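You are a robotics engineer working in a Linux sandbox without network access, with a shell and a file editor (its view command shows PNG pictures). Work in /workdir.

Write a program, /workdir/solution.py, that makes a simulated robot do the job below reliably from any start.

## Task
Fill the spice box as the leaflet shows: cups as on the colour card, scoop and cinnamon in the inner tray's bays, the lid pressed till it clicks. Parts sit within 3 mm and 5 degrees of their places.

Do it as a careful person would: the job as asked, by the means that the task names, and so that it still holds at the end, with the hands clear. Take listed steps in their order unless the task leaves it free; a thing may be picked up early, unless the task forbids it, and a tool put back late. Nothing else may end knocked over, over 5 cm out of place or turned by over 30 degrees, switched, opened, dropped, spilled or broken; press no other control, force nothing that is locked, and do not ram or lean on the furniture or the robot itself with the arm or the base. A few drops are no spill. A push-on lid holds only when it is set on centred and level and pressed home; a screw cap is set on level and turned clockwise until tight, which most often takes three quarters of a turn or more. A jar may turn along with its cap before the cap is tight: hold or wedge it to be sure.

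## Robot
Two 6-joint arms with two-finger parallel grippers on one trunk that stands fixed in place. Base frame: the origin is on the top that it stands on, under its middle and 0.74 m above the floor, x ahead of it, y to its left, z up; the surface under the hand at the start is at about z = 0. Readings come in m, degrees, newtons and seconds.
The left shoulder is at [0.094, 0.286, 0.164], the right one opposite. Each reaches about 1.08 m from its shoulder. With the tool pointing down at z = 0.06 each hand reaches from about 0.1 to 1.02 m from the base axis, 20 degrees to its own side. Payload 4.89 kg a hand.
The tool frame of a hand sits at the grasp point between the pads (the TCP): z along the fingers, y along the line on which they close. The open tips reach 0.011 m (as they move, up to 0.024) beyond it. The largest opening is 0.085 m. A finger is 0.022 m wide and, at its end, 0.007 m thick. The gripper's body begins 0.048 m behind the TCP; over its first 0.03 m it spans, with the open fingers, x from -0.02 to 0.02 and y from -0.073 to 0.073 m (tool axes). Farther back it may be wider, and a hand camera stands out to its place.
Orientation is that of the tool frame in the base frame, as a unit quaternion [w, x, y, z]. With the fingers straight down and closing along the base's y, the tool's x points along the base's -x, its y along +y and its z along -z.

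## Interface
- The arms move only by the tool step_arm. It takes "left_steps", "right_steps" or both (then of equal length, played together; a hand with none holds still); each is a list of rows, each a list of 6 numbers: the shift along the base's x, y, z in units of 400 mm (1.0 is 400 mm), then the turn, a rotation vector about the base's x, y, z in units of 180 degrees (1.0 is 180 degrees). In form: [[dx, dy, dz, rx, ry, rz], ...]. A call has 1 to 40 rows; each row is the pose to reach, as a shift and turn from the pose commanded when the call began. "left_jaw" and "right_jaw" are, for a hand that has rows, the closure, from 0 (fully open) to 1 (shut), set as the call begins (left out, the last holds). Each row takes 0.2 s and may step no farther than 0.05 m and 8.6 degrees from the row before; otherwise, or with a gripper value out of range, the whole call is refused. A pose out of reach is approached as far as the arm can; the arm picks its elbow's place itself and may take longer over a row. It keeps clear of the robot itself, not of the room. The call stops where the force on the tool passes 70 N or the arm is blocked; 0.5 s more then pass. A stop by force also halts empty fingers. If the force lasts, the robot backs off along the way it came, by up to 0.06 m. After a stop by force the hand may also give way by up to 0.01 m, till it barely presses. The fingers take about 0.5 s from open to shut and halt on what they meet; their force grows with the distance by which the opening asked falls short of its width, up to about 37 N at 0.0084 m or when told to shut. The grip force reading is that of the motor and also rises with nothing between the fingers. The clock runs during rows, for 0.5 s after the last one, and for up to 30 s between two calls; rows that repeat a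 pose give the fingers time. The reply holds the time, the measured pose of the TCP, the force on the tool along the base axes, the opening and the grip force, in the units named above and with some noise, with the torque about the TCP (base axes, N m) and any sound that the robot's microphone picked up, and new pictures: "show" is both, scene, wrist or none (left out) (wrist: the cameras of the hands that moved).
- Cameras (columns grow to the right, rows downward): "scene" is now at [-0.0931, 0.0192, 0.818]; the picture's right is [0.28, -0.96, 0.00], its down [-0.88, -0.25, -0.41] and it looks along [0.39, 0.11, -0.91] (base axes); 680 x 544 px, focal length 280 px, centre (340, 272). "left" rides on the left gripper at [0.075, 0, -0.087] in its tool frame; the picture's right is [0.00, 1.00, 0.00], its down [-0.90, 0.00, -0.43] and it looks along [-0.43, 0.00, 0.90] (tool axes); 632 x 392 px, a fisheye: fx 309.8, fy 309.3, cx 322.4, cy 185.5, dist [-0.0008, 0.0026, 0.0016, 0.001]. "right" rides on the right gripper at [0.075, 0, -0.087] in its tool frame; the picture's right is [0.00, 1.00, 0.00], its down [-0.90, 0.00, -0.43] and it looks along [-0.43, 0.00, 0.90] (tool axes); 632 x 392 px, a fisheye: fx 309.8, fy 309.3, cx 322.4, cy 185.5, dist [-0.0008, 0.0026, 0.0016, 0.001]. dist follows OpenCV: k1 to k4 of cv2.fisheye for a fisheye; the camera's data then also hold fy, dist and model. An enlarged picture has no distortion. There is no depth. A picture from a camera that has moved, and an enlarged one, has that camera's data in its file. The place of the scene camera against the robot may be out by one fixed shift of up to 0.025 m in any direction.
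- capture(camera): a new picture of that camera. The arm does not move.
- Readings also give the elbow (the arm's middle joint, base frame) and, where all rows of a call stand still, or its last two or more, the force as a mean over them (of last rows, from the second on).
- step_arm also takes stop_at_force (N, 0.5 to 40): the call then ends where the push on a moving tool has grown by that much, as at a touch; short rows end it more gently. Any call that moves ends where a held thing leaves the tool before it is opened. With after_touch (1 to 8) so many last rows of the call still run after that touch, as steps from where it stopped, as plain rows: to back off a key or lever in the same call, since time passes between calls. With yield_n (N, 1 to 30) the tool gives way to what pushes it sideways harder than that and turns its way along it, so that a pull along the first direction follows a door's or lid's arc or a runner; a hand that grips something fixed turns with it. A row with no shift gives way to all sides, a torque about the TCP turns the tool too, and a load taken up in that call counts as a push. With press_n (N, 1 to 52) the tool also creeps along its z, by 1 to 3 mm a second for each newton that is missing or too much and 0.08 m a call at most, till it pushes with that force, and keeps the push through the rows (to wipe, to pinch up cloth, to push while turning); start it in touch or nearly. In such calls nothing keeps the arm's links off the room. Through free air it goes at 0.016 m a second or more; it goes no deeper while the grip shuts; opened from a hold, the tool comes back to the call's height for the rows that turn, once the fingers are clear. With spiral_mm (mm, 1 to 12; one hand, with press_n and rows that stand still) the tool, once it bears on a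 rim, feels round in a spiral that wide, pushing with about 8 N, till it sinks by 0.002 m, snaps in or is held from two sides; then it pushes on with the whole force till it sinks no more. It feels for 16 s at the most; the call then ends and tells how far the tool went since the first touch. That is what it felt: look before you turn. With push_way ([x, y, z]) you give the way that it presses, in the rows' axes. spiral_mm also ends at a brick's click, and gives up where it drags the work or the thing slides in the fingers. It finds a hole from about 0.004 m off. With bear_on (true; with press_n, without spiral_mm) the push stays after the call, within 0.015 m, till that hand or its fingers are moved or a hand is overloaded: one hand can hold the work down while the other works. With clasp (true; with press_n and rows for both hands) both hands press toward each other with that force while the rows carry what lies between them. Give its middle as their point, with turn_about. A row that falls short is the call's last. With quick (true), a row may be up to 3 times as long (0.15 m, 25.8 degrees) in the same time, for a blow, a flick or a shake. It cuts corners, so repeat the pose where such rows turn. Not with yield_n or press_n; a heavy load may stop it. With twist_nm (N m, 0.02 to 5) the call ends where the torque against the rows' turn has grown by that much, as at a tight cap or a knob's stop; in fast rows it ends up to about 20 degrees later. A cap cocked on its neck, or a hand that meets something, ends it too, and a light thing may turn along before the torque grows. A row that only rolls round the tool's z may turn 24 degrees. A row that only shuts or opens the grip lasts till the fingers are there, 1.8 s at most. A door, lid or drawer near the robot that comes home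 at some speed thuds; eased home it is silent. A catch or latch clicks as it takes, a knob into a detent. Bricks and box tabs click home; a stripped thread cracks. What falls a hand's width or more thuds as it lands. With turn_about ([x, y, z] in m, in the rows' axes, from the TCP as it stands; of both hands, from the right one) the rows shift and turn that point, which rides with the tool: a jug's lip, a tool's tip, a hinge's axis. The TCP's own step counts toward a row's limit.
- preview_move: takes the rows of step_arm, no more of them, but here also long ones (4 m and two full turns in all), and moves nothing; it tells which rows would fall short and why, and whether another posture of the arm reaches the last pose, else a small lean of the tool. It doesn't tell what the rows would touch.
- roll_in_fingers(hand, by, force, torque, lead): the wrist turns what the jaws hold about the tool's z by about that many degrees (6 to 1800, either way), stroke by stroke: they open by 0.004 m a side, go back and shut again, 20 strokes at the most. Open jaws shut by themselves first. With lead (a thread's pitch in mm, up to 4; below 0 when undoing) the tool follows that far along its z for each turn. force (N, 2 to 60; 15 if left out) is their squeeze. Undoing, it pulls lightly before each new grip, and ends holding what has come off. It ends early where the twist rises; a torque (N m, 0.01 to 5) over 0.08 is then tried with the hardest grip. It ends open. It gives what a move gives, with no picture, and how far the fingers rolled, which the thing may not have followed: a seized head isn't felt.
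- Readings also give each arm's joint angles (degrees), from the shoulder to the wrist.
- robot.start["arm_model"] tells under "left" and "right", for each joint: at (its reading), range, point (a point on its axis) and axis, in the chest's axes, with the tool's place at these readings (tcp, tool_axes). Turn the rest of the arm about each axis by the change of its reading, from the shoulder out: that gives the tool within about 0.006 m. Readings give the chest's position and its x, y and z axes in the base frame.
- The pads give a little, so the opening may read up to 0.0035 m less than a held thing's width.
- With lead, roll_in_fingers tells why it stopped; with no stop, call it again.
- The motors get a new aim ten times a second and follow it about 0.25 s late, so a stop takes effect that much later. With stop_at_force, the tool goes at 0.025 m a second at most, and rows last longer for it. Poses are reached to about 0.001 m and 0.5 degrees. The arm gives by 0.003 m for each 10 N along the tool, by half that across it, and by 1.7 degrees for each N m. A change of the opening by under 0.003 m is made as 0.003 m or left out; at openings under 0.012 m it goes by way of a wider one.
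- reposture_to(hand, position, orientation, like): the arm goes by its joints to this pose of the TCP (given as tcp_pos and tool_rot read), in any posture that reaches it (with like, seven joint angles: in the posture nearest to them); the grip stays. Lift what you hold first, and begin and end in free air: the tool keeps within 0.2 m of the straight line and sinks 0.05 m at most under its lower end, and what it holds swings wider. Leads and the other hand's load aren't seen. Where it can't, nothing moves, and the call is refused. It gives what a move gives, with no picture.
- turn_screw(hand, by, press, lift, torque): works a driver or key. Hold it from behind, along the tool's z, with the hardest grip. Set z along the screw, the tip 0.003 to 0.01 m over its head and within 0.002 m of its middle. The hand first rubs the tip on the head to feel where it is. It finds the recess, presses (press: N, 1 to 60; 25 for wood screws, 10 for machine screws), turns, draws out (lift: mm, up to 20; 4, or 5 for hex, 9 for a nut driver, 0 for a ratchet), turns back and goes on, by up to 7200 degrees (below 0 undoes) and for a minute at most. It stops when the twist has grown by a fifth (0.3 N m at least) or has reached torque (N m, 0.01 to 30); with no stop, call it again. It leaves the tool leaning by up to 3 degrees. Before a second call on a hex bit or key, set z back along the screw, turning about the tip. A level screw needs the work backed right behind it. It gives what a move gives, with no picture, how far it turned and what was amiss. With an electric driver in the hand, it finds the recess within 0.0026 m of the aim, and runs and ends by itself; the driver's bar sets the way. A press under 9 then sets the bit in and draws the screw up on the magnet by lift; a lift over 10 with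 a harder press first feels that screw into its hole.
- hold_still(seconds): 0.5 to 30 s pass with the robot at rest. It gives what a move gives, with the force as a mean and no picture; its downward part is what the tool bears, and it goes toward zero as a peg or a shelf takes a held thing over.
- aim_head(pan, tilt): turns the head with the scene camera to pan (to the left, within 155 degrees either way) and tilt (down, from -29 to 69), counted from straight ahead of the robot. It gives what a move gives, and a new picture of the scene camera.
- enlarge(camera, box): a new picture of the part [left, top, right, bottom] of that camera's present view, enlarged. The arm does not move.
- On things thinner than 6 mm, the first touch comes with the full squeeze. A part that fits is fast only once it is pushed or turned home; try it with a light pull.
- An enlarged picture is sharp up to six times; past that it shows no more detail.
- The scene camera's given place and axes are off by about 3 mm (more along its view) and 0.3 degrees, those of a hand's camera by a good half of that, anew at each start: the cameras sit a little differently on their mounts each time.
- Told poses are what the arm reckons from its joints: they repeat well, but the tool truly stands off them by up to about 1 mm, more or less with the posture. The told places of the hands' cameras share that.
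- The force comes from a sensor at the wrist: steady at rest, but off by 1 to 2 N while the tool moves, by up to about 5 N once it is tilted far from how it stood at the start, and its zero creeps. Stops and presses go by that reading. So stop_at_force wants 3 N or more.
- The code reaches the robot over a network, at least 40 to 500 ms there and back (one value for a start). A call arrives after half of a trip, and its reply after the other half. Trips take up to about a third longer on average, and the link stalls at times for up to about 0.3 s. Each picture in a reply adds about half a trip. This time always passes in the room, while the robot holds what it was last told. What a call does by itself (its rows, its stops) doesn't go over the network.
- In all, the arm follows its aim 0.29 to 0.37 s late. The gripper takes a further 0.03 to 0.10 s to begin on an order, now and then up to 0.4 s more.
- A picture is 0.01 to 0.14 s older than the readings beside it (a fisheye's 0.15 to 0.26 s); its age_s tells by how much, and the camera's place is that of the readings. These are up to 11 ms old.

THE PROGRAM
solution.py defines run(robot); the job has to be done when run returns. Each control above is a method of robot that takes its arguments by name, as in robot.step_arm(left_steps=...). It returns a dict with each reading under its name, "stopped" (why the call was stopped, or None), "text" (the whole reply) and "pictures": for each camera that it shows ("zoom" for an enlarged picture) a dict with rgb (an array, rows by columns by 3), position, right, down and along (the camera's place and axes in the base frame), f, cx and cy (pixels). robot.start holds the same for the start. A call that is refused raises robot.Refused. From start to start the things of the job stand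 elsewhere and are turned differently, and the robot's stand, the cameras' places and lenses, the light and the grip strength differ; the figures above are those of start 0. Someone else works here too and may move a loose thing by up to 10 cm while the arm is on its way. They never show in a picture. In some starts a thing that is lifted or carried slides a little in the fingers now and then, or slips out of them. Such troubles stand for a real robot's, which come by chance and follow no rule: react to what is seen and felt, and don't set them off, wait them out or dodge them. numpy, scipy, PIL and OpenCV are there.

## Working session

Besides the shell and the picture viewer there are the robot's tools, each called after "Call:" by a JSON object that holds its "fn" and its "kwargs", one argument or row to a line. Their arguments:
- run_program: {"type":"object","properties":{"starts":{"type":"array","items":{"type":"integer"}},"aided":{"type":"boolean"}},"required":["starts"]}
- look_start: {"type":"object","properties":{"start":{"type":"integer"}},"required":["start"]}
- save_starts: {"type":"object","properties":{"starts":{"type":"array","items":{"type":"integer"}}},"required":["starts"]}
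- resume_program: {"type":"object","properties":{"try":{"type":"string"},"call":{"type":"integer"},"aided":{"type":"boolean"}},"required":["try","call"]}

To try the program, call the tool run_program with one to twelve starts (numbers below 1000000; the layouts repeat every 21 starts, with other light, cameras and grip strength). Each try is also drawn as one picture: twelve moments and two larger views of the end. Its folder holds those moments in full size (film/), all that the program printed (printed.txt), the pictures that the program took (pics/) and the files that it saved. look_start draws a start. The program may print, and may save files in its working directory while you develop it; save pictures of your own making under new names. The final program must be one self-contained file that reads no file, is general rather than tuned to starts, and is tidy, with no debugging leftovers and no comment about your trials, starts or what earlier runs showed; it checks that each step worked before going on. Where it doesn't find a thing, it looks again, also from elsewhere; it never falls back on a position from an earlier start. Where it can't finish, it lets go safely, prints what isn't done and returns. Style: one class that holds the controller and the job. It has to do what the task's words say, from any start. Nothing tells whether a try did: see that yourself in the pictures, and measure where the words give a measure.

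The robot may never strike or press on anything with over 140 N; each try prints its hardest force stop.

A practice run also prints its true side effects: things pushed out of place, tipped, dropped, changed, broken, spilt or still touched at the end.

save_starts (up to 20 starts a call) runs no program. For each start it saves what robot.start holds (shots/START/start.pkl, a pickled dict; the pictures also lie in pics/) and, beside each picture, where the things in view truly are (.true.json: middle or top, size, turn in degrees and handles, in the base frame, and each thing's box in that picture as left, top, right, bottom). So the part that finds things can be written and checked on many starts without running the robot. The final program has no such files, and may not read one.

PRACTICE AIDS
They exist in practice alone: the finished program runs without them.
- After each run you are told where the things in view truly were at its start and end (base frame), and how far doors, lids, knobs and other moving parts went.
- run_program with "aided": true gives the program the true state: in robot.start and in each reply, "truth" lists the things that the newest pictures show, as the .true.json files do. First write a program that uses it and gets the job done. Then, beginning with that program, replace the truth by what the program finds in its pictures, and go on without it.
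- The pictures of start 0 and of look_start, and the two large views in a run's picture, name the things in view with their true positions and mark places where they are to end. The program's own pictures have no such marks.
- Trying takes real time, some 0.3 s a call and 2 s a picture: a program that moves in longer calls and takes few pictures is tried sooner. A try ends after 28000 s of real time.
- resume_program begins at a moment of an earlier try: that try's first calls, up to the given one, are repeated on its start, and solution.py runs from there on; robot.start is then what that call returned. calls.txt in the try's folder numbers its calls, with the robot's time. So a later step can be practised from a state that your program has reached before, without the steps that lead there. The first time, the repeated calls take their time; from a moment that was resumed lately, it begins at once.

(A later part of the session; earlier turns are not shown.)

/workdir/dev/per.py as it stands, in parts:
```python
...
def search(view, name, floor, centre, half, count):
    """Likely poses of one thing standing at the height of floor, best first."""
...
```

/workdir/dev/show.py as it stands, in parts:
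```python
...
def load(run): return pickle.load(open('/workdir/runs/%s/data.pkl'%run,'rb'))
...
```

```bash
cd /workdir; head -14 runs/021_start0/printed.txt
```

```text
[0.455 0.379 0.019]
STOP stopped in row 7 (left hand): the force on the tool changed by as much as was asked; the commanded pose now lies on the row's line, as far along as the tool got
touch [0.455, 0.3788, 0.0484] [-0.6, 0.1, 0.4] 0.0076
touch [0.455, 0.3788, 0.0484] [-0.6, -0.1, 0.1]
STOP stopped in row 7 (left hand): the force on the tool changed by as much as was asked; the commanded pose now lies on the row's line, as far along as the tool got
touch [0.455, 0.379, 0.0484] [-1.4, -0.2, 3.2] 0.0076
touch [0.455, 0.379, 0.0484] [-0.1, 0.0, 0.4]
z 49.0 w 27 | 49.0 open (0.3 0.3 -49.1 t0) w27.0 F0.5 gf0.1 lift (0.7 0.3 -48.9 t0) F-0.7 shake (0.7 0.1 -48.9 t0) shake (0.0 -0.3 -48.7 t0) down (0.0 -0.2 -49.3 t0) rel (0.0 0.8 -50.2 t0)
z 50.0 w 27 | 49.6 open (0.5 0.2 -49.7 t0) w27.4 F0.6 gf0.1 lift (1.0 -0.2 -49.5 t0) F-0.8 shake (0.7 0.0 -49.8 t0) shake (0.7 0.2 -49.6 t0) down (0.6 -0.1 -49.2 t0) rel (-0.5 0.9 -51.2 t0)
z 51.0 w 27 | 50.7 open (0.0 0.4 -50.8 t0) w26.2 F0.2 gf0.0 lift (0.5 0.3 -50.6 t1) F-0.6 shake (0.2 -0.1 -50.1 t1) shake (-0.1 -0.3 -50.7 t1) down (0.3 -0.3 -50.2 t1) rel (0.3 -0.3 -52.2 t0)
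z 52.0 w 27 | 52.0 open (0.3 -0.2 -52.9 t0) w27.4 F2.4 gf0.1 lift (0.3 -0.4 -59.4 t0) F-0.5 LOST
z 49.0 w 30 | 49.2 open (0.2 -0.2 -49.2 t0) w30.0 F-0.3 gf0.1 lift (0.3 -0.2 -49.0 t0) F-0.9 shake (0.2 -0.2 -48.8 t0) shake (0.4 -0.1 -49.5 t0) down (0.2 0.0 -49.2 t0) rel (-0.8 0.0 -51.2 t0)
z 50.0 w 30 | 49.9 open (0.0 0.6 -50.0 t1) w30.0 F0.6 gf0.1 lift (0.5 0.7 -49.9 t1) F-1.4 shake (0.8 0.9 -49.4 t1) shake (0.2 0.4 -49.2 t1) down (0.0 0.4 -49.2 t1) rel (0.0 1.4 -52.2 t0)
z 51.0 w 30 | 50.9 open (0.2 0.2 -50.9 t0) w30.8 F0.2 gf0.1 lift (0.4 0.0 -50.7 t0) F-1.0 shake (-0.2 -0.1 -51.1 t0) shake (0.1 0.0 -51.4 t0) down (-0.1 -0.1 -51.0 t0) rel (-0.1 -0.1 -53.5 t0)
```

```bash
cd /workdir; sed -n 15p runs/021_start0/printed.txt; python - <<'EOF'
import pickle
s=pickle.load(open('/workdir/shots/0/start.pkl','rb'))
print([k for k in s])
print(s['text'][:3000])
EOF
```

```text
z 52.0 w 30 | 51.9 open (0.2 -0.2 -52.8 t0) w30.4 F2.2 gf0.1 lift (0.3 0.1 -60.0 t0) F-0.9 LOST
['stopped', 'text', 'time', 'left_tcp_pos', 'left_tool_rot', 'left_force', 'left_wrist_torque', 'left_gripper_width', 'left_gripper_force', 'left_joint angles', 'left_elbow', 'right_tcp_pos', 'right_tool_rot', 'right_force', 'right_wrist_torque', 'right_gripper_width', 'right_gripper_force', 'right_joint angles', 'right_elbow', 'chest position', 'chest axes', 'head pan, tilt', 'pictures', 'arm_model']
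time: 0.0
left_tcp_pos: [0.5145, 0.3973, 0.3302]
left_tool_rot: [0.0, 0.0, 1.0, 0.0]
left_force: [0.0, 0.0, 0.0]
left_wrist_torque: [0.0, 0.0, 0.0]
left_gripper_width: 0.0851
left_gripper_force: 0.0
left_joint angles: [-14.3, -7.7, 0.0, 99.6, 91.9, 90.0, -14.3]
left_elbow: [0.0058, 0.399, 0.5851]
right_tcp_pos: [0.5525, -0.0999, 0.3122]
right_tool_rot: [0.001, 0.0, 1.0, 0.0]
right_force: [0.0, 0.0, 0.0]
right_wrist_torque: [0.0, 0.0, 0.0]
right_gripper_width: 0.0851
right_gripper_force: 0.1
right_joint angles: [19.8, 10.9, 0.0, 83.1, 94.1, 90.0, 19.9]
right_elbow: [0.1331, -0.3861, 0.581]
chest position: [-0.0, -0.0001, 0.1641]
chest axes: [[1.0, 0.0, 0.0], [0.0, 1.0, 0.0], [0.0, 0.0, 1.0]]
head pan, tilt: [16.1, 66.0]
```

```bash
cd /workdir; python - <<'EOF'
import re,glob,numpy as np
dz=[];tr=[]
for f in sorted(glob.glob('runs/020_*/log.txt')):
    last=None
    for l in open(f):
        m=re.search(r'PICK (\w+) (\w+) w ([\d.]+) \[(.*)\]',l)
        if m: last=m.groups()
        m=re.search(r'picked (\w+) w ([\d.]+) dz (-?[\d.]+)',l)
        if m and last[2]=='0.03' and abs(float(m.group(3)))<5:
            dz.append(float(m.group(3)))
            if abs(dz[-1])>0.65: print(f,last,m.groups())
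        m=re.search(r'track \[(.*)\]',l)
        if m: tr.append([float(x) for x in m.group(1).split()])
print(np.round(np.percentile(dz,[0,5,25,50,75,95,100]),1),len(dz))
tr=np.array(tr); print(np.round(np.percentile(tr,[0,5,25,50,75,95,100],axis=0),1))
EOF
sed -n '/PICK chilli/,$p' runs/020_start11/log.txt | cut -c1-220
```

```text
runs/020_start10/log.txt ('cumin', 'left', '0.03', '0.0800 0.1600 0.0506 -60 0') ('True', '0.03', '1.5')
runs/020_start10/log.txt ('cumin', 'left', '0.03', '0.0819 0.1590 0.0506 -60 0') ('True', '0.0304', '1.5')
runs/020_start10/log.txt ('cumin', 'left', '0.03', '0.0815 0.1589 0.0506 -60 0') ('True', '0.0304', '1.0')
runs/020_start10/log.txt ('coriander', 'left', '0.03', '0.3232 0.2630 0.0506 -120 0') ('True', '0.0304', '0.9')
runs/020_start11/log.txt ('chilli', 'left', '0.03', '0.3751 0.3963 0.0506 -105 0') ('True', '0.0305', '0.7')
runs/020_start13/log.txt ('chilli', 'left', '0.03', '0.4438 0.4754 0.0506 60 0') ('True', '0.0304', '-0.8')
runs/020_start13/log.txt ('mustard', 'left', '0.03', '0.0800 0.1600 0.0506 -75 0') ('True', '0.0304', '1.1')
runs/020_start15/log.txt ('turmeric', 'left', '0.03', '0.3119 0.5205 0.0506 -0 0') ('True', '0.0304', '0.7')
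runs/020_start16/log.txt ('cardamom', 'left', '0.03', '0.3200 0.4600 0.0506 -45 0') ('True', '0.03', '0.8')
runs/020_start5/log.txt ('mustard', 'left', '0.03', '0.3444 0.4592 0.0506 -0 0') ('True', '0.0304', '-0.7')
runs/020_start8/log.txt ('coriander', 'left', '0.03', '0.1000 0.1600 0.0506 -75 0') ('True', '0.0308', '0.7')
[-0.8 -0.5 -0.1  0.   0.3  0.9  1.5] 89
[[-0.9 -0.9 -0.5]
 [-0.5 -0.6 -0.2]
 [-0.2 -0.3  0. ]
 [ 0.   0.   0.1]
 [ 0.2  0.2  0.3]
 [ 0.5  0.5  0.7]
 [ 0.9  1.   2.9]]
 111  173.8 PICK chilli left w 0.03 [0.3751 0.3963 0.0506 -105 0]
 114  180.4   fit #35 pick chilli [0.3792 0.3991 0.0001 -0 0] q 0.95 d(4.1 2.9 0.1 -0.0 0.0 -0.0) err(-0.8 1.1 0.1)
 119  188.2   fit #36 check_load chilli [0.3787 0.3993 0.0006 -0 0] q 0.98 d(-0.6 0.2 0.6 -0.0 0.0 -0.0) err(-1.3 0.3 0.6)
 119  188.2   picked True w 0.0305 dz 0.7
 119  188.2   to [0.2673 0.0490 0.0546 -120 0] 
 121  190.3   JUMP cardamom cup [0.327, 0.049, 0.023] 140.0 -> [0.333, 0.048, 0.023] 146.0 tilt 0
 123  196.2   fit #37 check_load chilli [0.2654 0.0476 0.0894 -15 -0] q 0.18 d(-1.8 -1.9 0.0 0.0 -0.0 0.0) err(-5.6 1.6 85.4)
 123  196.2 SET ASIDE
 129  208.5   let go [0.1803 -0.0004 0.0514 -120 1] F [-0.4, 0.3, 0.7] w 0.03
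 131  212.6   rel seen [-445.9  -28.1 -141.5] held [ -86.1   55.3 -137.5    0. ] down [-85.5  55.3 -47.4   0. ] open [-85.5  55.3 -47.4   0. ] track [0.  0.2 0.1]
 131  212.6   PLACE FAILED
 137  219.1   fit #39 inspect cardamom [0.3319 0.0486 0.0042 -30 -0] q 0.84 d(5.9 -0.6 0.2 0.0 -0.0 -0.0) err(-1.1 0.6 0.2)
 137  219.1   inspect salt(1.1 -0.7) card(5.3 -0.1)
 137  219.1 LOCATE chilli
 142  224.0   fit #41 find chilli [0.2699 0.0464 0.0042 -0 -0] q 0.76 d(0.1 0.2 0.2 -0.0 -0.0 0.0) err(-1.1 0.4 0.2)
```

```bash
cd /workdir; sed -n '/PICK cinnamon/,$p' runs/020_start0/log.txt | cut -c1-200 | head -90
```

```text
 332  459.1 PICK cinnamon left w 0.072 [0.4326 -0.1496 0.0220 -75 0]
 335  464.3   fit #81 pick cinnamon [0.4329 -0.1504 0.0001 15 0] q 0.59 d(0.2 -0.9 0.1 -0.1 0.0 0.0) err(8.9 2.6 0.1 -0.2deg)
 337  466.8   STOP stopped in row 3 (left hand): the force on the tool changed by as much as w [0.4335, -0.1499, 0.0292] [0.4, 0.8, 1.1] 0.0851
 337  468.2   picked False w 0.0851 dz 7.2
 343  474.3   fit #83 inspect box [0.2728 0.1193 -0.0002 0 -0] q 0.69 d(-0.0 0.2 -0.2 -0.0 -0.0 0.0) err(-0.2 0.3 -0.2)
 343  474.3   inspect tray(-0.3 -0.2 -0.0d)
 343  474.3 LOCATE cinnamon
 349  485.3   fit #85 find cinnamon [0.4244 -0.1527 0.0002 15 -0] q 0.98 d(0.0 0.2 0.2 -0.0 -0.0 -0.0) err(0.4 0.3 0.2 -0.2deg)
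 355  490.8   preview right hand would fall short: row 6, 7 (row 6: joint 6 at its end (1 is at the shoulder); short by 0.004 m and 75.0 degrees; anothe
 365  503.6 calib right [ 0.3 -0.1  1.7] [0.   0.01 0.  ] err(0.3 0.2 0.0)
 367  503.6 PICK cinnamon right w 0.072 [0.4244 -0.1527 0.0220 105 0]
 370  509.2   fit #92 pick cinnamon [0.4238 -0.1532 0.0000 15 0] q 0.93 d(-0.5 -0.5 0.0 0.2 0.0 -0.0) err(-0.2 -0.2 0.0 0.0deg)
 375  517.1   fit #93 check_load cinnamon [0.4230 -0.1534 -0.0000 15 0] q 0.90 d(-0.9 -0.1 -0.0 0.0 0.0 0.0) err(-1.0 -0.4 -0.0 0.0deg)
 375  517.1   picked True w 0.0718 dz 0.0
 375  517.1   to [0.3147 0.1190 0.0670 -0 0] 
 379  524.4   fit #94 check_load cinnamon [0.3139 0.1184 0.0905 -90 0] q 0.85 d(-1.4 -0.7 0.5 -0.2 0.0 -0.0) err(-1.1 0.4 0.5 -0.2deg)
 379  524.4   fit #94 place tray [0.2722 0.1192 0.0423 90 0] q 0.68 d(-0.8 0.2 0.3 0.0 0.0 0.0) err(-0.8 0.2 0.3 -0.0deg)
 382  530.3   let go [0.3157 0.1186 0.0671 0 0] F [-0.7, -0.2, 0.1] w 0.0718
 384  533.9   rel seen [ -1.4   0.5 -22. ] held [ -0.3   0.1 -22.    0. ] down [ -0.7  -0.6 -22.1   0. ] open [ -0.7  -0.5 -22.    0. ] track [-0.2 -0.   0.1]
 389  538.0   fit #96 inspect tray [0.2732 0.1190 0.0419 90 -0] q 0.97 d(0.6 -0.1 -0.1 0.1 -0.0 -0.0) err(0.2 -0.0 -0.1 0.1deg)
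 389  538.0   fit #96 inspect cinnamon [0.3157 0.1184 0.0451 -90 -0] q 0.95 d(0.3 -0.5 0.1 0.4 -0.0 0.0) err(0.7 0.4 0.1 0.4deg)
 389  538.0   inspect tray(-0.4 -0.2 0.1d) cinn(0.3 -0.6 0.3d)
 391  538.0 PICK scoop right w 0.012 [0.4752 -0.2468 0.0307 -22 0]
 394  544.1   fit #97 pick scoop [0.4791 -0.2492 0.0001 158 0] q 0.98 d(-0.7 -0.5 0.1 -0.8 0.0 0.0) err(0.1 -0.2 0.1 0.5deg)
 399  551.5   fit #98 check_load scoop [0.4771 -0.2481 0.0001 157 -0] q 0.53 d(-1.9 1.1 0.1 -0.1 -0.0 -0.0) err(-1.9 0.9 0.1 0.4deg)
 399  551.5   picked True w 0.0122 dz -0.2
 399  551.5   to [0.2310 0.1139 0.0757 90 0] 
 403  559.2   fit #99 check_load scoop [0.2265 0.1203 0.0902 -87 -0] q 0.65 d(-3.7 0.7 -0.1 2.8 -0.0 -0.0) err(-3.5 1.3 0.2 3.0deg)
 403  559.2   fit #99 place tray [0.2729 0.1183 0.0425 90 -0] q 0.79 d(-0.2 -0.7 0.5 0.1 -0.0 -0.0) err(-0.1 -0.7 0.5 0.2deg)
 406  565.1   let go [0.2340 0.1128 0.0757 87 0] F [-1.1, -0.2, 1.0] w 0.0122
 408  568.6   rel seen [  5.4   3.2 -30.5] held [  4.1  -0.3 -30.8   0. ] down [  4.2   0.2 -30.7   0. ] open [  4.2   0.2 -30.6   0. ] track [0.3 0.2 0.2]
 414  573.0   fit #101 inspect box [0.2734 0.1193 0.0000 0 -0] q 0.68 d(-0.2 0.1 0.0 0.0 -0.0 -0.0) err(0.4 0.3 0.0)
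 414  573.0   fit #101 inspect tray [0.2729 0.1191 0.0420 90 -0] q 0.95 d(0.2 0.7 -0.0 -0.1 -0.0 -0.0) err(-0.1 0.1 -0.0 0.1deg)
 414  573.0   fit #101 inspect scoop [0.2328 0.1177 0.0450 -94 0] q 0.91 d(2.1 -1.3 -0.0 -4.0 0.0 -0.0) err(-1.2 0.7 -0.0 -0.8deg)
 414  573.0   inspect tray(-0.4 -0.2 0.1d) cinn(0.3 -0.6 0.3d) scoo(2.1 -1.4 -3.9d)
 416  573.0 PICK scoop right w 0.012 [0.2325 0.1127 0.0757 86 0]
 419  577.5   fit #102 pick tray [0.2725 0.1181 0.0429 90 -0] q 0.77 d(-0.4 -1.0 0.9 -0.0 -0.0 -0.0) err(-0.5 -0.9 0.9 0.1deg)
 424  584.2   fit #103 check_load scoop [0.2309 0.1189 0.0450 -94 -0] q 0.32 d(-1.6 2.3 -0.0 -0.0 -0.0 0.0) err(-1.1 0.9 -0.0 0.1deg)
 424  584.2   picked True w 0.0122 dz -0.2
 424  584.2   to [0.2307 0.1140 0.0757 90 0] 
 428  588.7   fit #104 check_load scoop [0.2261 0.1198 0.0896 -87 -0] q 0.65 d(-3.8 2.6 -0.0 3.4 -0.0 0.0) err(-3.9 1.8 -0.4 3.4deg)
 428  588.7   fit #104 place tray [0.2727 0.1181 0.0425 90 -0] q 0.77 d(0.2 0.1 0.5 0.1 -0.0 -0.0) err(-0.3 -0.9 0.5 0.1deg)
 431  594.5   let go [0.2342 0.1112 0.0762 87 0] F [-0.5, -0.1, -0.2] w 0.0122
 433  598.0   rel seen [  7.2   3.9 -30.5] held [  5.4   0.  -30.2   0. ] down [  5.8   0.5 -30.2   0. ] open [  5.8   0.5 -31.2   0. ] track [0.2 0.6 0.7]
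 439  602.4   fit #106 inspect box [0.2734 0.1192 0.0000 0 -0] q 0.68 d(0.0 -0.1 0.0 0.0 -0.0 -0.0) err(0.4 0.2 0.0)
 439  602.4   fit #106 inspect tray [0.2729 0.1190 0.0420 90 -0] q 0.95 d(0.2 0.9 -0.0 -0.0 -0.0 -0.0) err(-0.1 0.0 -0.0 0.1deg)
 439  602.4   fit #106 inspect scoop [0.2331 0.1171 0.0450 -94 0] q 0.95 d(2.4 -1.8 -0.0 -4.6 0.0 -0.0) err(-0.9 0.1 -0.0 -1.5deg)
 439  602.4   inspect tray(-0.5 -0.2 0.1d) cinn(0.3 -0.5 0.3d) scoo(2.4 -1.9 -4.6d)
 441  602.4 PICK scoop right w 0.012 [0.2327 0.1121 0.0757 86 0]
 444  606.8   fit #107 pick tray [0.2728 0.1181 0.0429 90 -0] q 0.79 d(-0.1 -0.9 0.9 -0.2 -0.0 -0.0) err(-0.2 -0.9 0.9 -0.1deg)
 449  613.6   fit #108 check_load scoop [0.2309 0.1186 0.0450 -94 -0] q 0.28 d(-2.1 2.4 0.0 0.5 -0.0 0.0) err(-2.1 1.6 0.0 1.0deg)
 449  613.6   let go [0.2327 0.1119 0.0759 85 0] F [-0.1, -0.1, 1.0] w 0.0122
 451  617.5   picked False w 0.0228 dz 64.5
 456  620.7   fit #110 inspect box [0.2734 0.1190 -0.0000 0 -0] q 0.70 d(-0.0 -0.3 -0.0 0.0 -0.0 -0.0) err(0.4 -0.0 -0.0)
 456  620.7   fit #110 inspect tray [0.2729 0.1187 0.0420 90 -0] q 0.96 d(0.1 0.9 0.0 0.2 -0.0 -0.0) err(-0.1 -0.3 0.0 0.1deg)
 456  620.7   fit #110 inspect scoop [0.2318 0.1171 0.0450 -96 0] q 0.91 d(-1.3 0.3 0.0 -1.4 0.0 -0.0) err(-1.2 0.1 0.0 -0.9deg)
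 456  620.7   inspect tray(-0.5 -0.2 0.1d) cinn(0.3 -0.6 0.3d) scoo(1.1 -1.5 -6.0d)
 458  620.7 PICK scoop right w 0.012 [0.2313 0.1121 0.0757 84 0]
 461  625.3   fit #111 pick tray [0.2729 0.1184 0.0428 90 -0] q 0.79 d(0.0 -0.3 0.8 -0.1 -0.0 -0.0) err(-0.1 -0.6 0.8 -0.0deg)
 466  631.9   fit #112 check_load scoop [0.2297 0.1190 0.0450 -95 -0] q 0.36 d(-2.1 2.2 -0.0 1.0 -0.0 -0.0) err(-2.3 2.0 -0.0 1.1deg)
 466  631.9   picked True w 0.0122 dz 0.0
 466  631.9   to [0.2307 0.1136 0.0757 90 0] 
 470  636.5   fit #113 check_load scoop [0.2270 0.1203 0.0905 -87 0] q 0.40 d(-3.3 2.0 -0.0 3.2 0.0 0.0) err(-3.0 1.3 0.5 3.1deg)
 470  636.5   fit #113 place tray [0.2729 0.1181 0.0425 90 -0] q 0.77 d(-0.0 -0.3 0.5 0.1 -0.0 -0.0) err(-0.1 -0.9 0.5 0.1deg)
 473  642.4   let go [0.2309 0.1125 0.0763 90 -0] F [-0.7, -0.3, 0.0] w 0.0122
 475  646.0   rel seen [  3.6  -1.3 -76.2] held [  5.8   0.5 -31.2   0. ] down [  5.5  -0.1 -30.3   0. ] open [  5.5  -0.1 -31.3   0. ] track [-0.  -0.4  0.6]
 481  650.3   fit #115 inspect box [0.2734 0.1191 -0.0003 0 0] q 0.70 d(0.0 0.2 -0.3 0.0 0.0 -0.0) err(0.4 0.1 -0.3)
 481  650.3   fit #115 inspect tray [0.2729 0.1189 0.0418 90 -0] q 0.95 d(0.0 0.6 -0.2 -0.0 -0.0 -0.0) err(-0.1 -0.1 -0.2 0.1deg)
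 481  650.3   fit #115 inspect scoop [0.2293 0.1184 0.0449 -91 0] q 0.91 d(-1.4 -0.4 -0.1 -1.0 0.0 -0.0) err(-1.7 0.4 -0.1 -0.9deg)
 481  650.3   inspect tray(-0.5 -0.2 0.1d) cinn(0.3 -0.6 0.3d) scoo(-1.4 -0.4 -1.0d)
 483  650.3 PICK lid right w 0.028 [0.4749 0.0114 0.0447 45 0]
 486  655.7   fit #116 pick lid [0.4729 0.0100 0.0004 0 -0] q 1.00 d(-2.0 -1.4 0.4 -0.0 -0.0 0.0) err(-0.1 0.0 0.4)
 491  662.8   fit #117 check_load lid [0.4722 0.0104 0.0003 0 -0] q 1.00 d(-0.6 0.4 0.3 -0.0 -0.0 0.0) err(0.2 0.4 0.3)
 491  662.8   picked True w 0.0277 dz 0.2
 491  662.8   to [0.2734 0.1191 0.1077 45 0] 
 495  669.1   fit #118 check_load lid [0.2727 0.1190 0.0902 0 -0] q 0.87 d(-0.7 0.3 0.1 -0.0 -0.0 0.0) err(-1.3 -0.0 0.2)
 498  672.5   STOP stopped in row 5 (right hand): the force on the tool changed by as much as  [0.274, 0.1191, 0.1084] [-1.5, 0.2, -0.3] 0.0277
 498  674.4   let go [0.2740 0.1191 0.1084 45 -0] F [-1.5, 0.2, -0.3] w 0.0277
 500  677.5   rel seen [ -0.7   1.  -44.9] held [  0.2   0.1 -45.    0. ] down [ -0.1  -0.1 -45.4   0. ] open [ -0.1  -0.1 -45.4   0. ] track [-0.5  0.2  0.5]
 505  680.7   fit #120 inspect lid [0.2740 0.1188 0.0632 0 -0] q 0.97 d(0.6 -0.3 0.2 -0.0 -0.0 0.0) err(-0.0 -0.2 0.2)
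 505  680.7   inspect lid(0.6 -0.3)
 508  684.7   STOP stopped in row 4 (right hand): the force on the tool changed by as much as  [0.2741, 0.1182, 0.1274] [-0.7, 0.1, 0.8] 0.0
 510  689.0   HEARD snap
 511  693.4   SHORT [0.2737 0.1185 0.1700 69 -0] [0.2737 0.1184 0.1546 69 -0]
```

```bash
cd /workdir; cat dev/crop.py dev/refit.py; grep -n -E "cinnamon" runs/020_start{0,16,14,7}/log.txt | grep -E "fit|PICK|JUMP" | cut -c1-190 | head -60
```

```text
# crop.py out name run:id ...   enlarged crops round a thing with the refitted outline (magenta) - left raw, right fit
import sys; sys.path.insert(0,'/workdir/dev')
import show,refit,sol,numpy as np,cv2
S=show.blank(); ims=[]; name=sys.argv[2]; cache={}
for a in sys.argv[3:]:
    r,i=a.split(':'); D=cache.setdefault(r,None) or show.load(r); cache[r]=D; d=D[int(i)]; v=show.view(d); refit.setbox(S,d)
    fs=[f for f in d['fits'] if f[1]==name]; t=refit.tp(d,name)
    g=fs[-1][2] if fs else t*[1,1,1,1,0,0]; p,q=S.fit(v,name,g)
    px=S.project(v,S.outline(v,name,p)[0]); c=(px.min(0)+px.max(0))/2; h=.65*np.ptp(px,axis=0).max()+6; k=190/h
    M=np.array([[k,0,190-k*(c[0]-.5)],[0,k,190-k*(c[1]-.5)]]); im=cv2.warpAffine(v['rgb'][...,::-1].copy(),M,(380,380),flags=cv2.INTER_CUBIC)
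    im=np.clip(im*(200/np.percentile(im,99.5)),0,255).astype(np.uint8)
    pts,pl,mi,st=S.trace(v,name,p,.0015)
    for (x,y),m,s_ in zip((S.project(v,pts)-c)*k+190,mi,st): cv2.circle(im,(int(x*16),int(y*16)),20,(0,255,0) if abs(m)<.0009 and s_>.04 else (255,0,255),-1,cv2.LINE_AA,4)
    cv2.putText(im,'%s q%.2f'%(a,q),(4,16),0,.5,(0,0,255),2)
    if t is not None: cv2.putText(im,'%.1f %.1f %.1f %.1fd'%(*(p-t)[:3]*1e3,S.wrap(p[3]-t[3],sol.SYMMETRY.get(name,1))),(4,36),0,.5,(0,0,255),2)
    ims.append(im)
show.sheet(ims,4,sys.argv[1])
# refit.py names runs... : repeats logged fits with the present sol.py, prints errors against truth (box-relative where possible)
import sys,glob,os; sys.path.insert(0,'/workdir/dev')
import show,numpy as np,sol
N={'salt':'salt cup','cardamom':'cardamom cup','chilli':'chilli cup','turmeric':'turmeric cup','cumin':'cumin cup','coriander':'coriander cup','mustard':'mustard seed cup','tray':'inner tray','cinnamon':'cinnamon bundle','scoop':'spice scoop','lid':'spice box lid','box':'spice box'}
def tp(d,n):
    for t in d['truth'] or []:
        if t['name']==N[n]: return np.array([*t['centre'][:2],t['foot_top_z'][0],t['yaw'],t['tilt'],0])
def cases(names,runs,whos=None):
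    for r in runs:
        for p in sorted(glob.glob('/workdir/runs/'+r)):
            if not os.path.exists(p+'/data.pkl'): continue
            for d in show.load(os.path.basename(p)):
                fs=[f for f in d['fits'] if f[1] in names and (whos is None or f[0] in whos)]
                if fs:
                    v=show.view(d)
                    for f in fs: yield os.path.basename(p),d,v,f
def setbox(S,d):
    b=d.get('box'); b=tp(d,'box') if b is None else b
    S.places={'box':b} if b is not None and len(b) else {}
if __name__=='__main__':
    S=show.blank()
    for r,d,v,f in cases(sys.argv[1].split(','),sys.argv[2:]):
        t=tp(d,f[1]); setbox(S,d)
        if t is None or np.hypot(*(t-f[2])[:2])>.012: continue
        p,q=S.fit(v,f[1],f[2],f[3] if np.isscalar(f[3]) else .3); e=lambda p:'(%4.1f %4.1f %4.1f %4.1f)'%(*(p-t)[:3]*1e3,S.wrap(p[3]-t[3],sol.SYMMETRY[f[1]]) if f[1] in sol.SYMMETRY else 0)
        print(r,'#%d'%d['id'],f[0],f[1],'fish' if v.get('model')=='fisheye' else 'zoom','old q %.2f'%f[5],e(f[4]),'new q %.2f'%q,e(p),S.colour_fits(v,f[1],p))
runs/020_start0/log.txt:1:   6    9.7   fit #1 find cinnamon [0.4326 -0.1496 -0.0000 15 -0] q 0.70 d(-1.4 -0.8 -0.0 -0.1 -0.0 0.0) err(8.6 3.4 -0.0 -0.1deg)
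runs/020_start0/log.txt:132: 332  459.1 PICK cinnamon left w 0.072 [0.4326 -0.1496 0.0220 -75 0]
runs/020_start0/log.txt:133: 335  464.3   fit #81 pick cinnamon [0.4329 -0.1504 0.0001 15 0] q 0.59 d(0.2 -0.9 0.1 -0.1 0.0 0.0) err(8.9 2.6 0.1 -0.2deg)
runs/020_start0/log.txt:139: 349  485.3   fit #85 find cinnamon [0.4244 -0.1527 0.0002 15 -0] q 0.98 d(0.0 0.2 0.2 -0.0 -0.0 -0.0) err(0.4 0.3 0.2 -0.2deg)
runs/020_start0/log.txt:142: 367  503.6 PICK cinnamon right w 0.072 [0.4244 -0.1527 0.0220 105 0]
runs/020_start0/log.txt:143: 370  509.2   fit #92 pick cinnamon [0.4238 -0.1532 0.0000 15 0] q 0.93 d(-0.5 -0.5 0.0 0.2 0.0 -0.0) err(-0.2 -0.2 0.0 0.0deg)
runs/020_start0/log.txt:144: 375  517.1   fit #93 check_load cinnamon [0.4230 -0.1534 -0.0000 15 0] q 0.90 d(-0.9 -0.1 -0.0 0.0 0.0 0.0) err(-1.0 -0.4 -0.0 0.0deg)
runs/020_start0/log.txt:147: 379  524.4   fit #94 check_load cinnamon [0.3139 0.1184 0.0905 -90 0] q 0.85 d(-1.4 -0.7 0.5 -0.2 0.0 -0.0) err(-1.1 0.4 0.5 -0.2deg)
runs/020_start0/log.txt:152: 389  538.0   fit #96 inspect cinnamon [0.3157 0.1184 0.0451 -90 -0] q 0.95 d(0.3 -0.5 0.1 0.4 -0.0 0.0) err(0.7 0.4 0.1 0.4deg)
runs/020_start16/log.txt:1:   6   10.1   fit #1 find cinnamon [0.1974 -0.5033 0.0000 86 0] q 0.95 d(-0.2 -0.3 0.0 -0.4 0.0 -0.0) err(1.4 -2.3 0.0 -0.2deg)
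runs/020_start16/log.txt:137: 349  524.7 PICK cinnamon right w 0.072 [0.2012 -0.5036 0.0248 -4 20]
runs/020_start16/log.txt:138: 352  532.2   fit #87 pick cinnamon [0.1964 -0.5003 0.0002 86 -0] q 0.86 d(-1.1 3.1 0.2 0.3 -0.0 -0.0) err(0.4 0.7 0.2 0.1deg)
runs/020_start16/log.txt:142: 365  551.4   fit #91 find cinnamon [0.1963 -0.5002 0.0001 86 -0] q 0.98 d(0.7 -0.3 0.1 0.8 -0.0 -0.0) err(0.3 0.8 0.1 -0.1deg)
runs/020_start16/log.txt:146: 373  551.4 PICK cinnamon right w 0.072 [0.2001 -0.5005 0.0248 -4 20]
runs/020_start16/log.txt:147: 376  559.0   fit #92 pick cinnamon [0.1963 -0.5002 0.0002 86 -0] q 0.95 d(-0.1 -0.1 0.2 0.3 -0.0 -0.0) err(0.3 0.8 0.2 0.2deg)
runs/020_start16/log.txt:151: 389  578.2   fit #96 find cinnamon [0.1965 -0.5002 0.0001 86 -0] q 0.95 d(-0.3 0.5 0.1 -0.1 -0.0 -0.0) err(0.5 0.8 0.1 -0.0deg)
runs/020_start16/log.txt:155: 396  578.2 PICK cinnamon right w 0.072 [0.2012 -0.5005 0.0252 -4 25]
runs/020_start16/log.txt:156: 399  585.8   fit #97 pick cinnamon [0.1963 -0.5004 0.0001 86 -0] q 0.89 d(-0.2 -0.2 0.1 0.2 -0.0 -0.0) err(0.3 0.6 0.1 0.1deg)
runs/020_start16/log.txt:157: 404  593.9   fit #98 check_load cinnamon [0.1961 -0.5000 0.0002 86 -0] q 0.88 d(-0.2 0.4 0.2 -0.5 -0.0 -0.0) err(0.1 1.0 0.2 -0.3deg)
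runs/020_start16/log.txt:160: 408  603.1   fit #99 check_load cinnamon [0.3235 0.0273 0.0894 90 -0] q 1.00 d(-0.2 0.2 0.0 0.3 -0.0 -0.0) err(-0.5 1.3 0.4 0.2deg)
runs/020_start16/log.txt:164: 418  617.6   fit #101 inspect cinnamon [0.3242 0.0266 0.0450 90 -0] q 0.98 d(0.2 -0.6 0.0 0.4 -0.0 -0.0) err(0.2 0.6 0.0 0.4deg)
runs/020_start14/log.txt:1:   6   10.2   fit #1 find cinnamon [0.2981 -0.3448 0.0000 42 0] q 0.95 d(0.3 -0.5 0.0 -0.2 0.0 0.0) err(2.1 -2.8 0.0 0.1deg)
runs/020_start14/log.txt:140: 351  491.3 PICK cinnamon right w 0.072 [0.2988 -0.3456 0.0229 -48 5]
runs/020_start14/log.txt:141: 354  498.4   fit #87 pick cinnamon [0.2967 -0.3415 0.0001 42 -0] q 0.93 d(-1.4 3.3 0.1 0.1 -0.0 -0.0) err(0.7 0.5 0.1 0.2deg)
runs/020_start14/log.txt:142: 359  505.8   fit #88 check_load cinnamon [0.2973 -0.3407 0.0001 42 -0] q 0.90 d(0.5 0.8 0.1 -0.1 -0.0 0.0) err(0.3 0.3 0.1 0.1deg)
runs/020_start14/log.txt:145: 363  513.5   fit #89 check_load cinnamon [0.3392 0.0997 0.0903 90 -0] q 0.79 d(0.2 0.3 0.0 -0.2 -0.0 0.0) err(0.2 0.7 0.3 0.1deg)
runs/020_start7/log.txt:2:  11   17.5   fit #3 find cinnamon [0.1724 -0.0563 0.0000 121 -0] q 0.77 d(2.0 -2.7 0.0 -0.1 -0.0 0.0) err(-2.6 7.7 0.0 -0.5deg)
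runs/020_start7/log.txt:131: 331  491.1 PICK cinnamon left w 0.072 [0.1724 -0.0563 0.0220 31 0]
runs/020_start7/log.txt:132: 334  497.9   fit #81 pick cinnamon [0.1721 -0.0584 0.0001 122 -0] q 0.66 d(-0.4 -2.1 0.1 0.3 -0.0 0.0) err(-2.9 5.6 0.1 -0.2deg)
runs/020_start7/log.txt:133: 337  502.5   JUMP cinnamon bundle [0.175, -0.064, 0.009] 122.0 -> [0.171, -0.058, 0.009] 121.0 tilt 0
runs/020_start7/log.txt:134: 339  505.6   fit #82 check_load cinnamon [0.1720 -0.0579 -0.0000 121 -0] q 0.95 d(-0.1 0.5 -0.0 -0.4 -0.0 0.0) err(1.0 0.1 -0.0 0.4deg)
runs/020_start7/log.txt:137: 343  511.8   fit #83 check_load cinnamon [0.2633 0.1105 0.0903 91 -0] q 0.93 d(-1.2 -0.5 0.2 -0.0 -0.0 0.0) err(0.3 0.5 0.3 -0.5deg)
runs/020_start7/log.txt:142: 353  526.0   fit #85 inspect cinnamon [0.2648 0.1104 0.0451 90 0] q 0.95 d(-0.1 -0.5 0.1 -0.3 0.0 -0.0) err(0.8 0.4 0.1 0.0deg)
```

```bash
cd /workdir; python dev/crop.py pics/c1.png cinnamon 020_start0:1 020_start0:81 020_start0:85 020_start0:92 020_start7:3 020_start7:81 020_start16:87 020_start16:92; sed -n 137,160p runs/020_start16/log.txt | cut -c1-200; sed -n 140,147p runs/020_start14/log.txt | cut -c1-200
```

```text
 349  524.7 PICK cinnamon right w 0.072 [0.2012 -0.5036 0.0248 -4 20]
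 352  532.2   fit #87 pick cinnamon [0.1964 -0.5003 0.0002 86 -0] q 0.86 d(-1.1 3.1 0.2 0.3 -0.0 -0.0) err(0.4 0.7 0.2 0.1deg)
 354  536.8   picked False w 0.0852 dz 4.3
 360  544.8   inspect tray(0.7 -0.2 -0.0d)
 360  544.8 LOCATE cinnamon
 365  551.4   fit #91 find cinnamon [0.1963 -0.5002 0.0001 86 -0] q 0.98 d(0.7 -0.3 0.1 0.8 -0.0 -0.0) err(0.3 0.8 0.1 -0.1deg)
 367  551.4   preview right hand would fall short: row 11, 12, 13 (row 11: joint 6 at its end (1 is at the shoulder); short by 0.014 m and 51.0 degrees;
 369  551.4   preview right hand would fall short: row 11, 12, 13 (row 11: joint 6 at its end (1 is at the shoulder); short by 0.014 m and 50.0 degrees;
 371  551.4   preview right hand would fall short: row 11, 12, 13 (row 11: joint 6 at its end (1 is at the shoulder); short by 0.015 m and 51.0 degrees;
 373  551.4 PICK cinnamon right w 0.072 [0.2001 -0.5005 0.0248 -4 20]
 376  559.0   fit #92 pick cinnamon [0.1963 -0.5002 0.0002 86 -0] q 0.95 d(-0.1 -0.1 0.2 0.3 -0.0 -0.0) err(0.3 0.8 0.2 0.2deg)
 378  563.5   picked False w 0.0852 dz 3.7
 384  571.5   inspect tray(0.7 -0.3 -0.0d)
 384  571.5 LOCATE cinnamon
 389  578.2   fit #96 find cinnamon [0.1965 -0.5002 0.0001 86 -0] q 0.95 d(-0.3 0.5 0.1 -0.1 -0.0 -0.0) err(0.5 0.8 0.1 -0.0deg)
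 391  578.2   preview right hand would fall short: row 11, 12, 13 (row 11: joint 6 at its end (1 is at the shoulder); short by 0.014 m and 50.0 degrees;
 392  578.2   preview right hand would fall short: row 3, 4 (row 3: the arm would meet the robot's body; short by 0.004 m and 0.0 degrees; no clear post
 394  578.2   preview right hand would fall short: row 11, 12, 13 (row 11: joint 6 at its end (1 is at the shoulder); short by 0.015 m and 51.0 degrees;
 396  578.2 PICK cinnamon right w 0.072 [0.2012 -0.5005 0.0252 -4 25]
 399  585.8   fit #97 pick cinnamon [0.1963 -0.5004 0.0001 86 -0] q 0.89 d(-0.2 -0.2 0.1 0.2 -0.0 -0.0) err(0.3 0.6 0.1 0.1deg)
 404  593.9   fit #98 check_load cinnamon [0.1961 -0.5000 0.0002 86 -0] q 0.88 d(-0.2 0.4 0.2 -0.5 -0.0 -0.0) err(0.1 1.0 0.2 -0.3deg)
 404  593.9   picked True w 0.072 dz 0.3
 404  593.9   to [0.3285 0.0271 0.0702 -0 25] 
 408  603.1   fit #99 check_load cinnamon [0.3235 0.0273 0.0894 90 -0] q 1.00 d(-0.2 0.2 0.0 0.3 -0.0 -0.0) err(-0.5 1.3 0.4 0.2deg)
 351  491.3 PICK cinnamon right w 0.072 [0.2988 -0.3456 0.0229 -48 5]
 354  498.4   fit #87 pick cinnamon [0.2967 -0.3415 0.0001 42 -0] q 0.93 d(-1.4 3.3 0.1 0.1 -0.0 -0.0) err(0.7 0.5 0.1 0.2deg)
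 359  505.8   fit #88 check_load cinnamon [0.2973 -0.3407 0.0001 42 -0] q 0.90 d(0.5 0.8 0.1 -0.1 -0.0 0.0) err(0.3 0.3 0.1 0.1deg)
 359  505.8   picked True w 0.0719 dz -0.1
 359  505.8   to [0.3405 0.0990 0.0679 0 5] 
 363  513.5   fit #89 check_load cinnamon [0.3392 0.0997 0.0903 90 -0] q 0.79 d(0.2 0.3 0.0 -0.2 -0.0 0.0) err(0.2 0.7 0.3 0.1deg)
 363  513.5   fit #89 place tray [0.2969 0.0990 0.0423 90 -0] q 0.69 d(-0.5 -0.1 0.3 -0.2 -0.0 -0.0) err(-1.1 -0.0 0.3 0.0deg)
 366  519.5   let go [0.3412 0.0986 0.0679 0 5] F [0.4, 1.2, -0.8] w 0.0719
```

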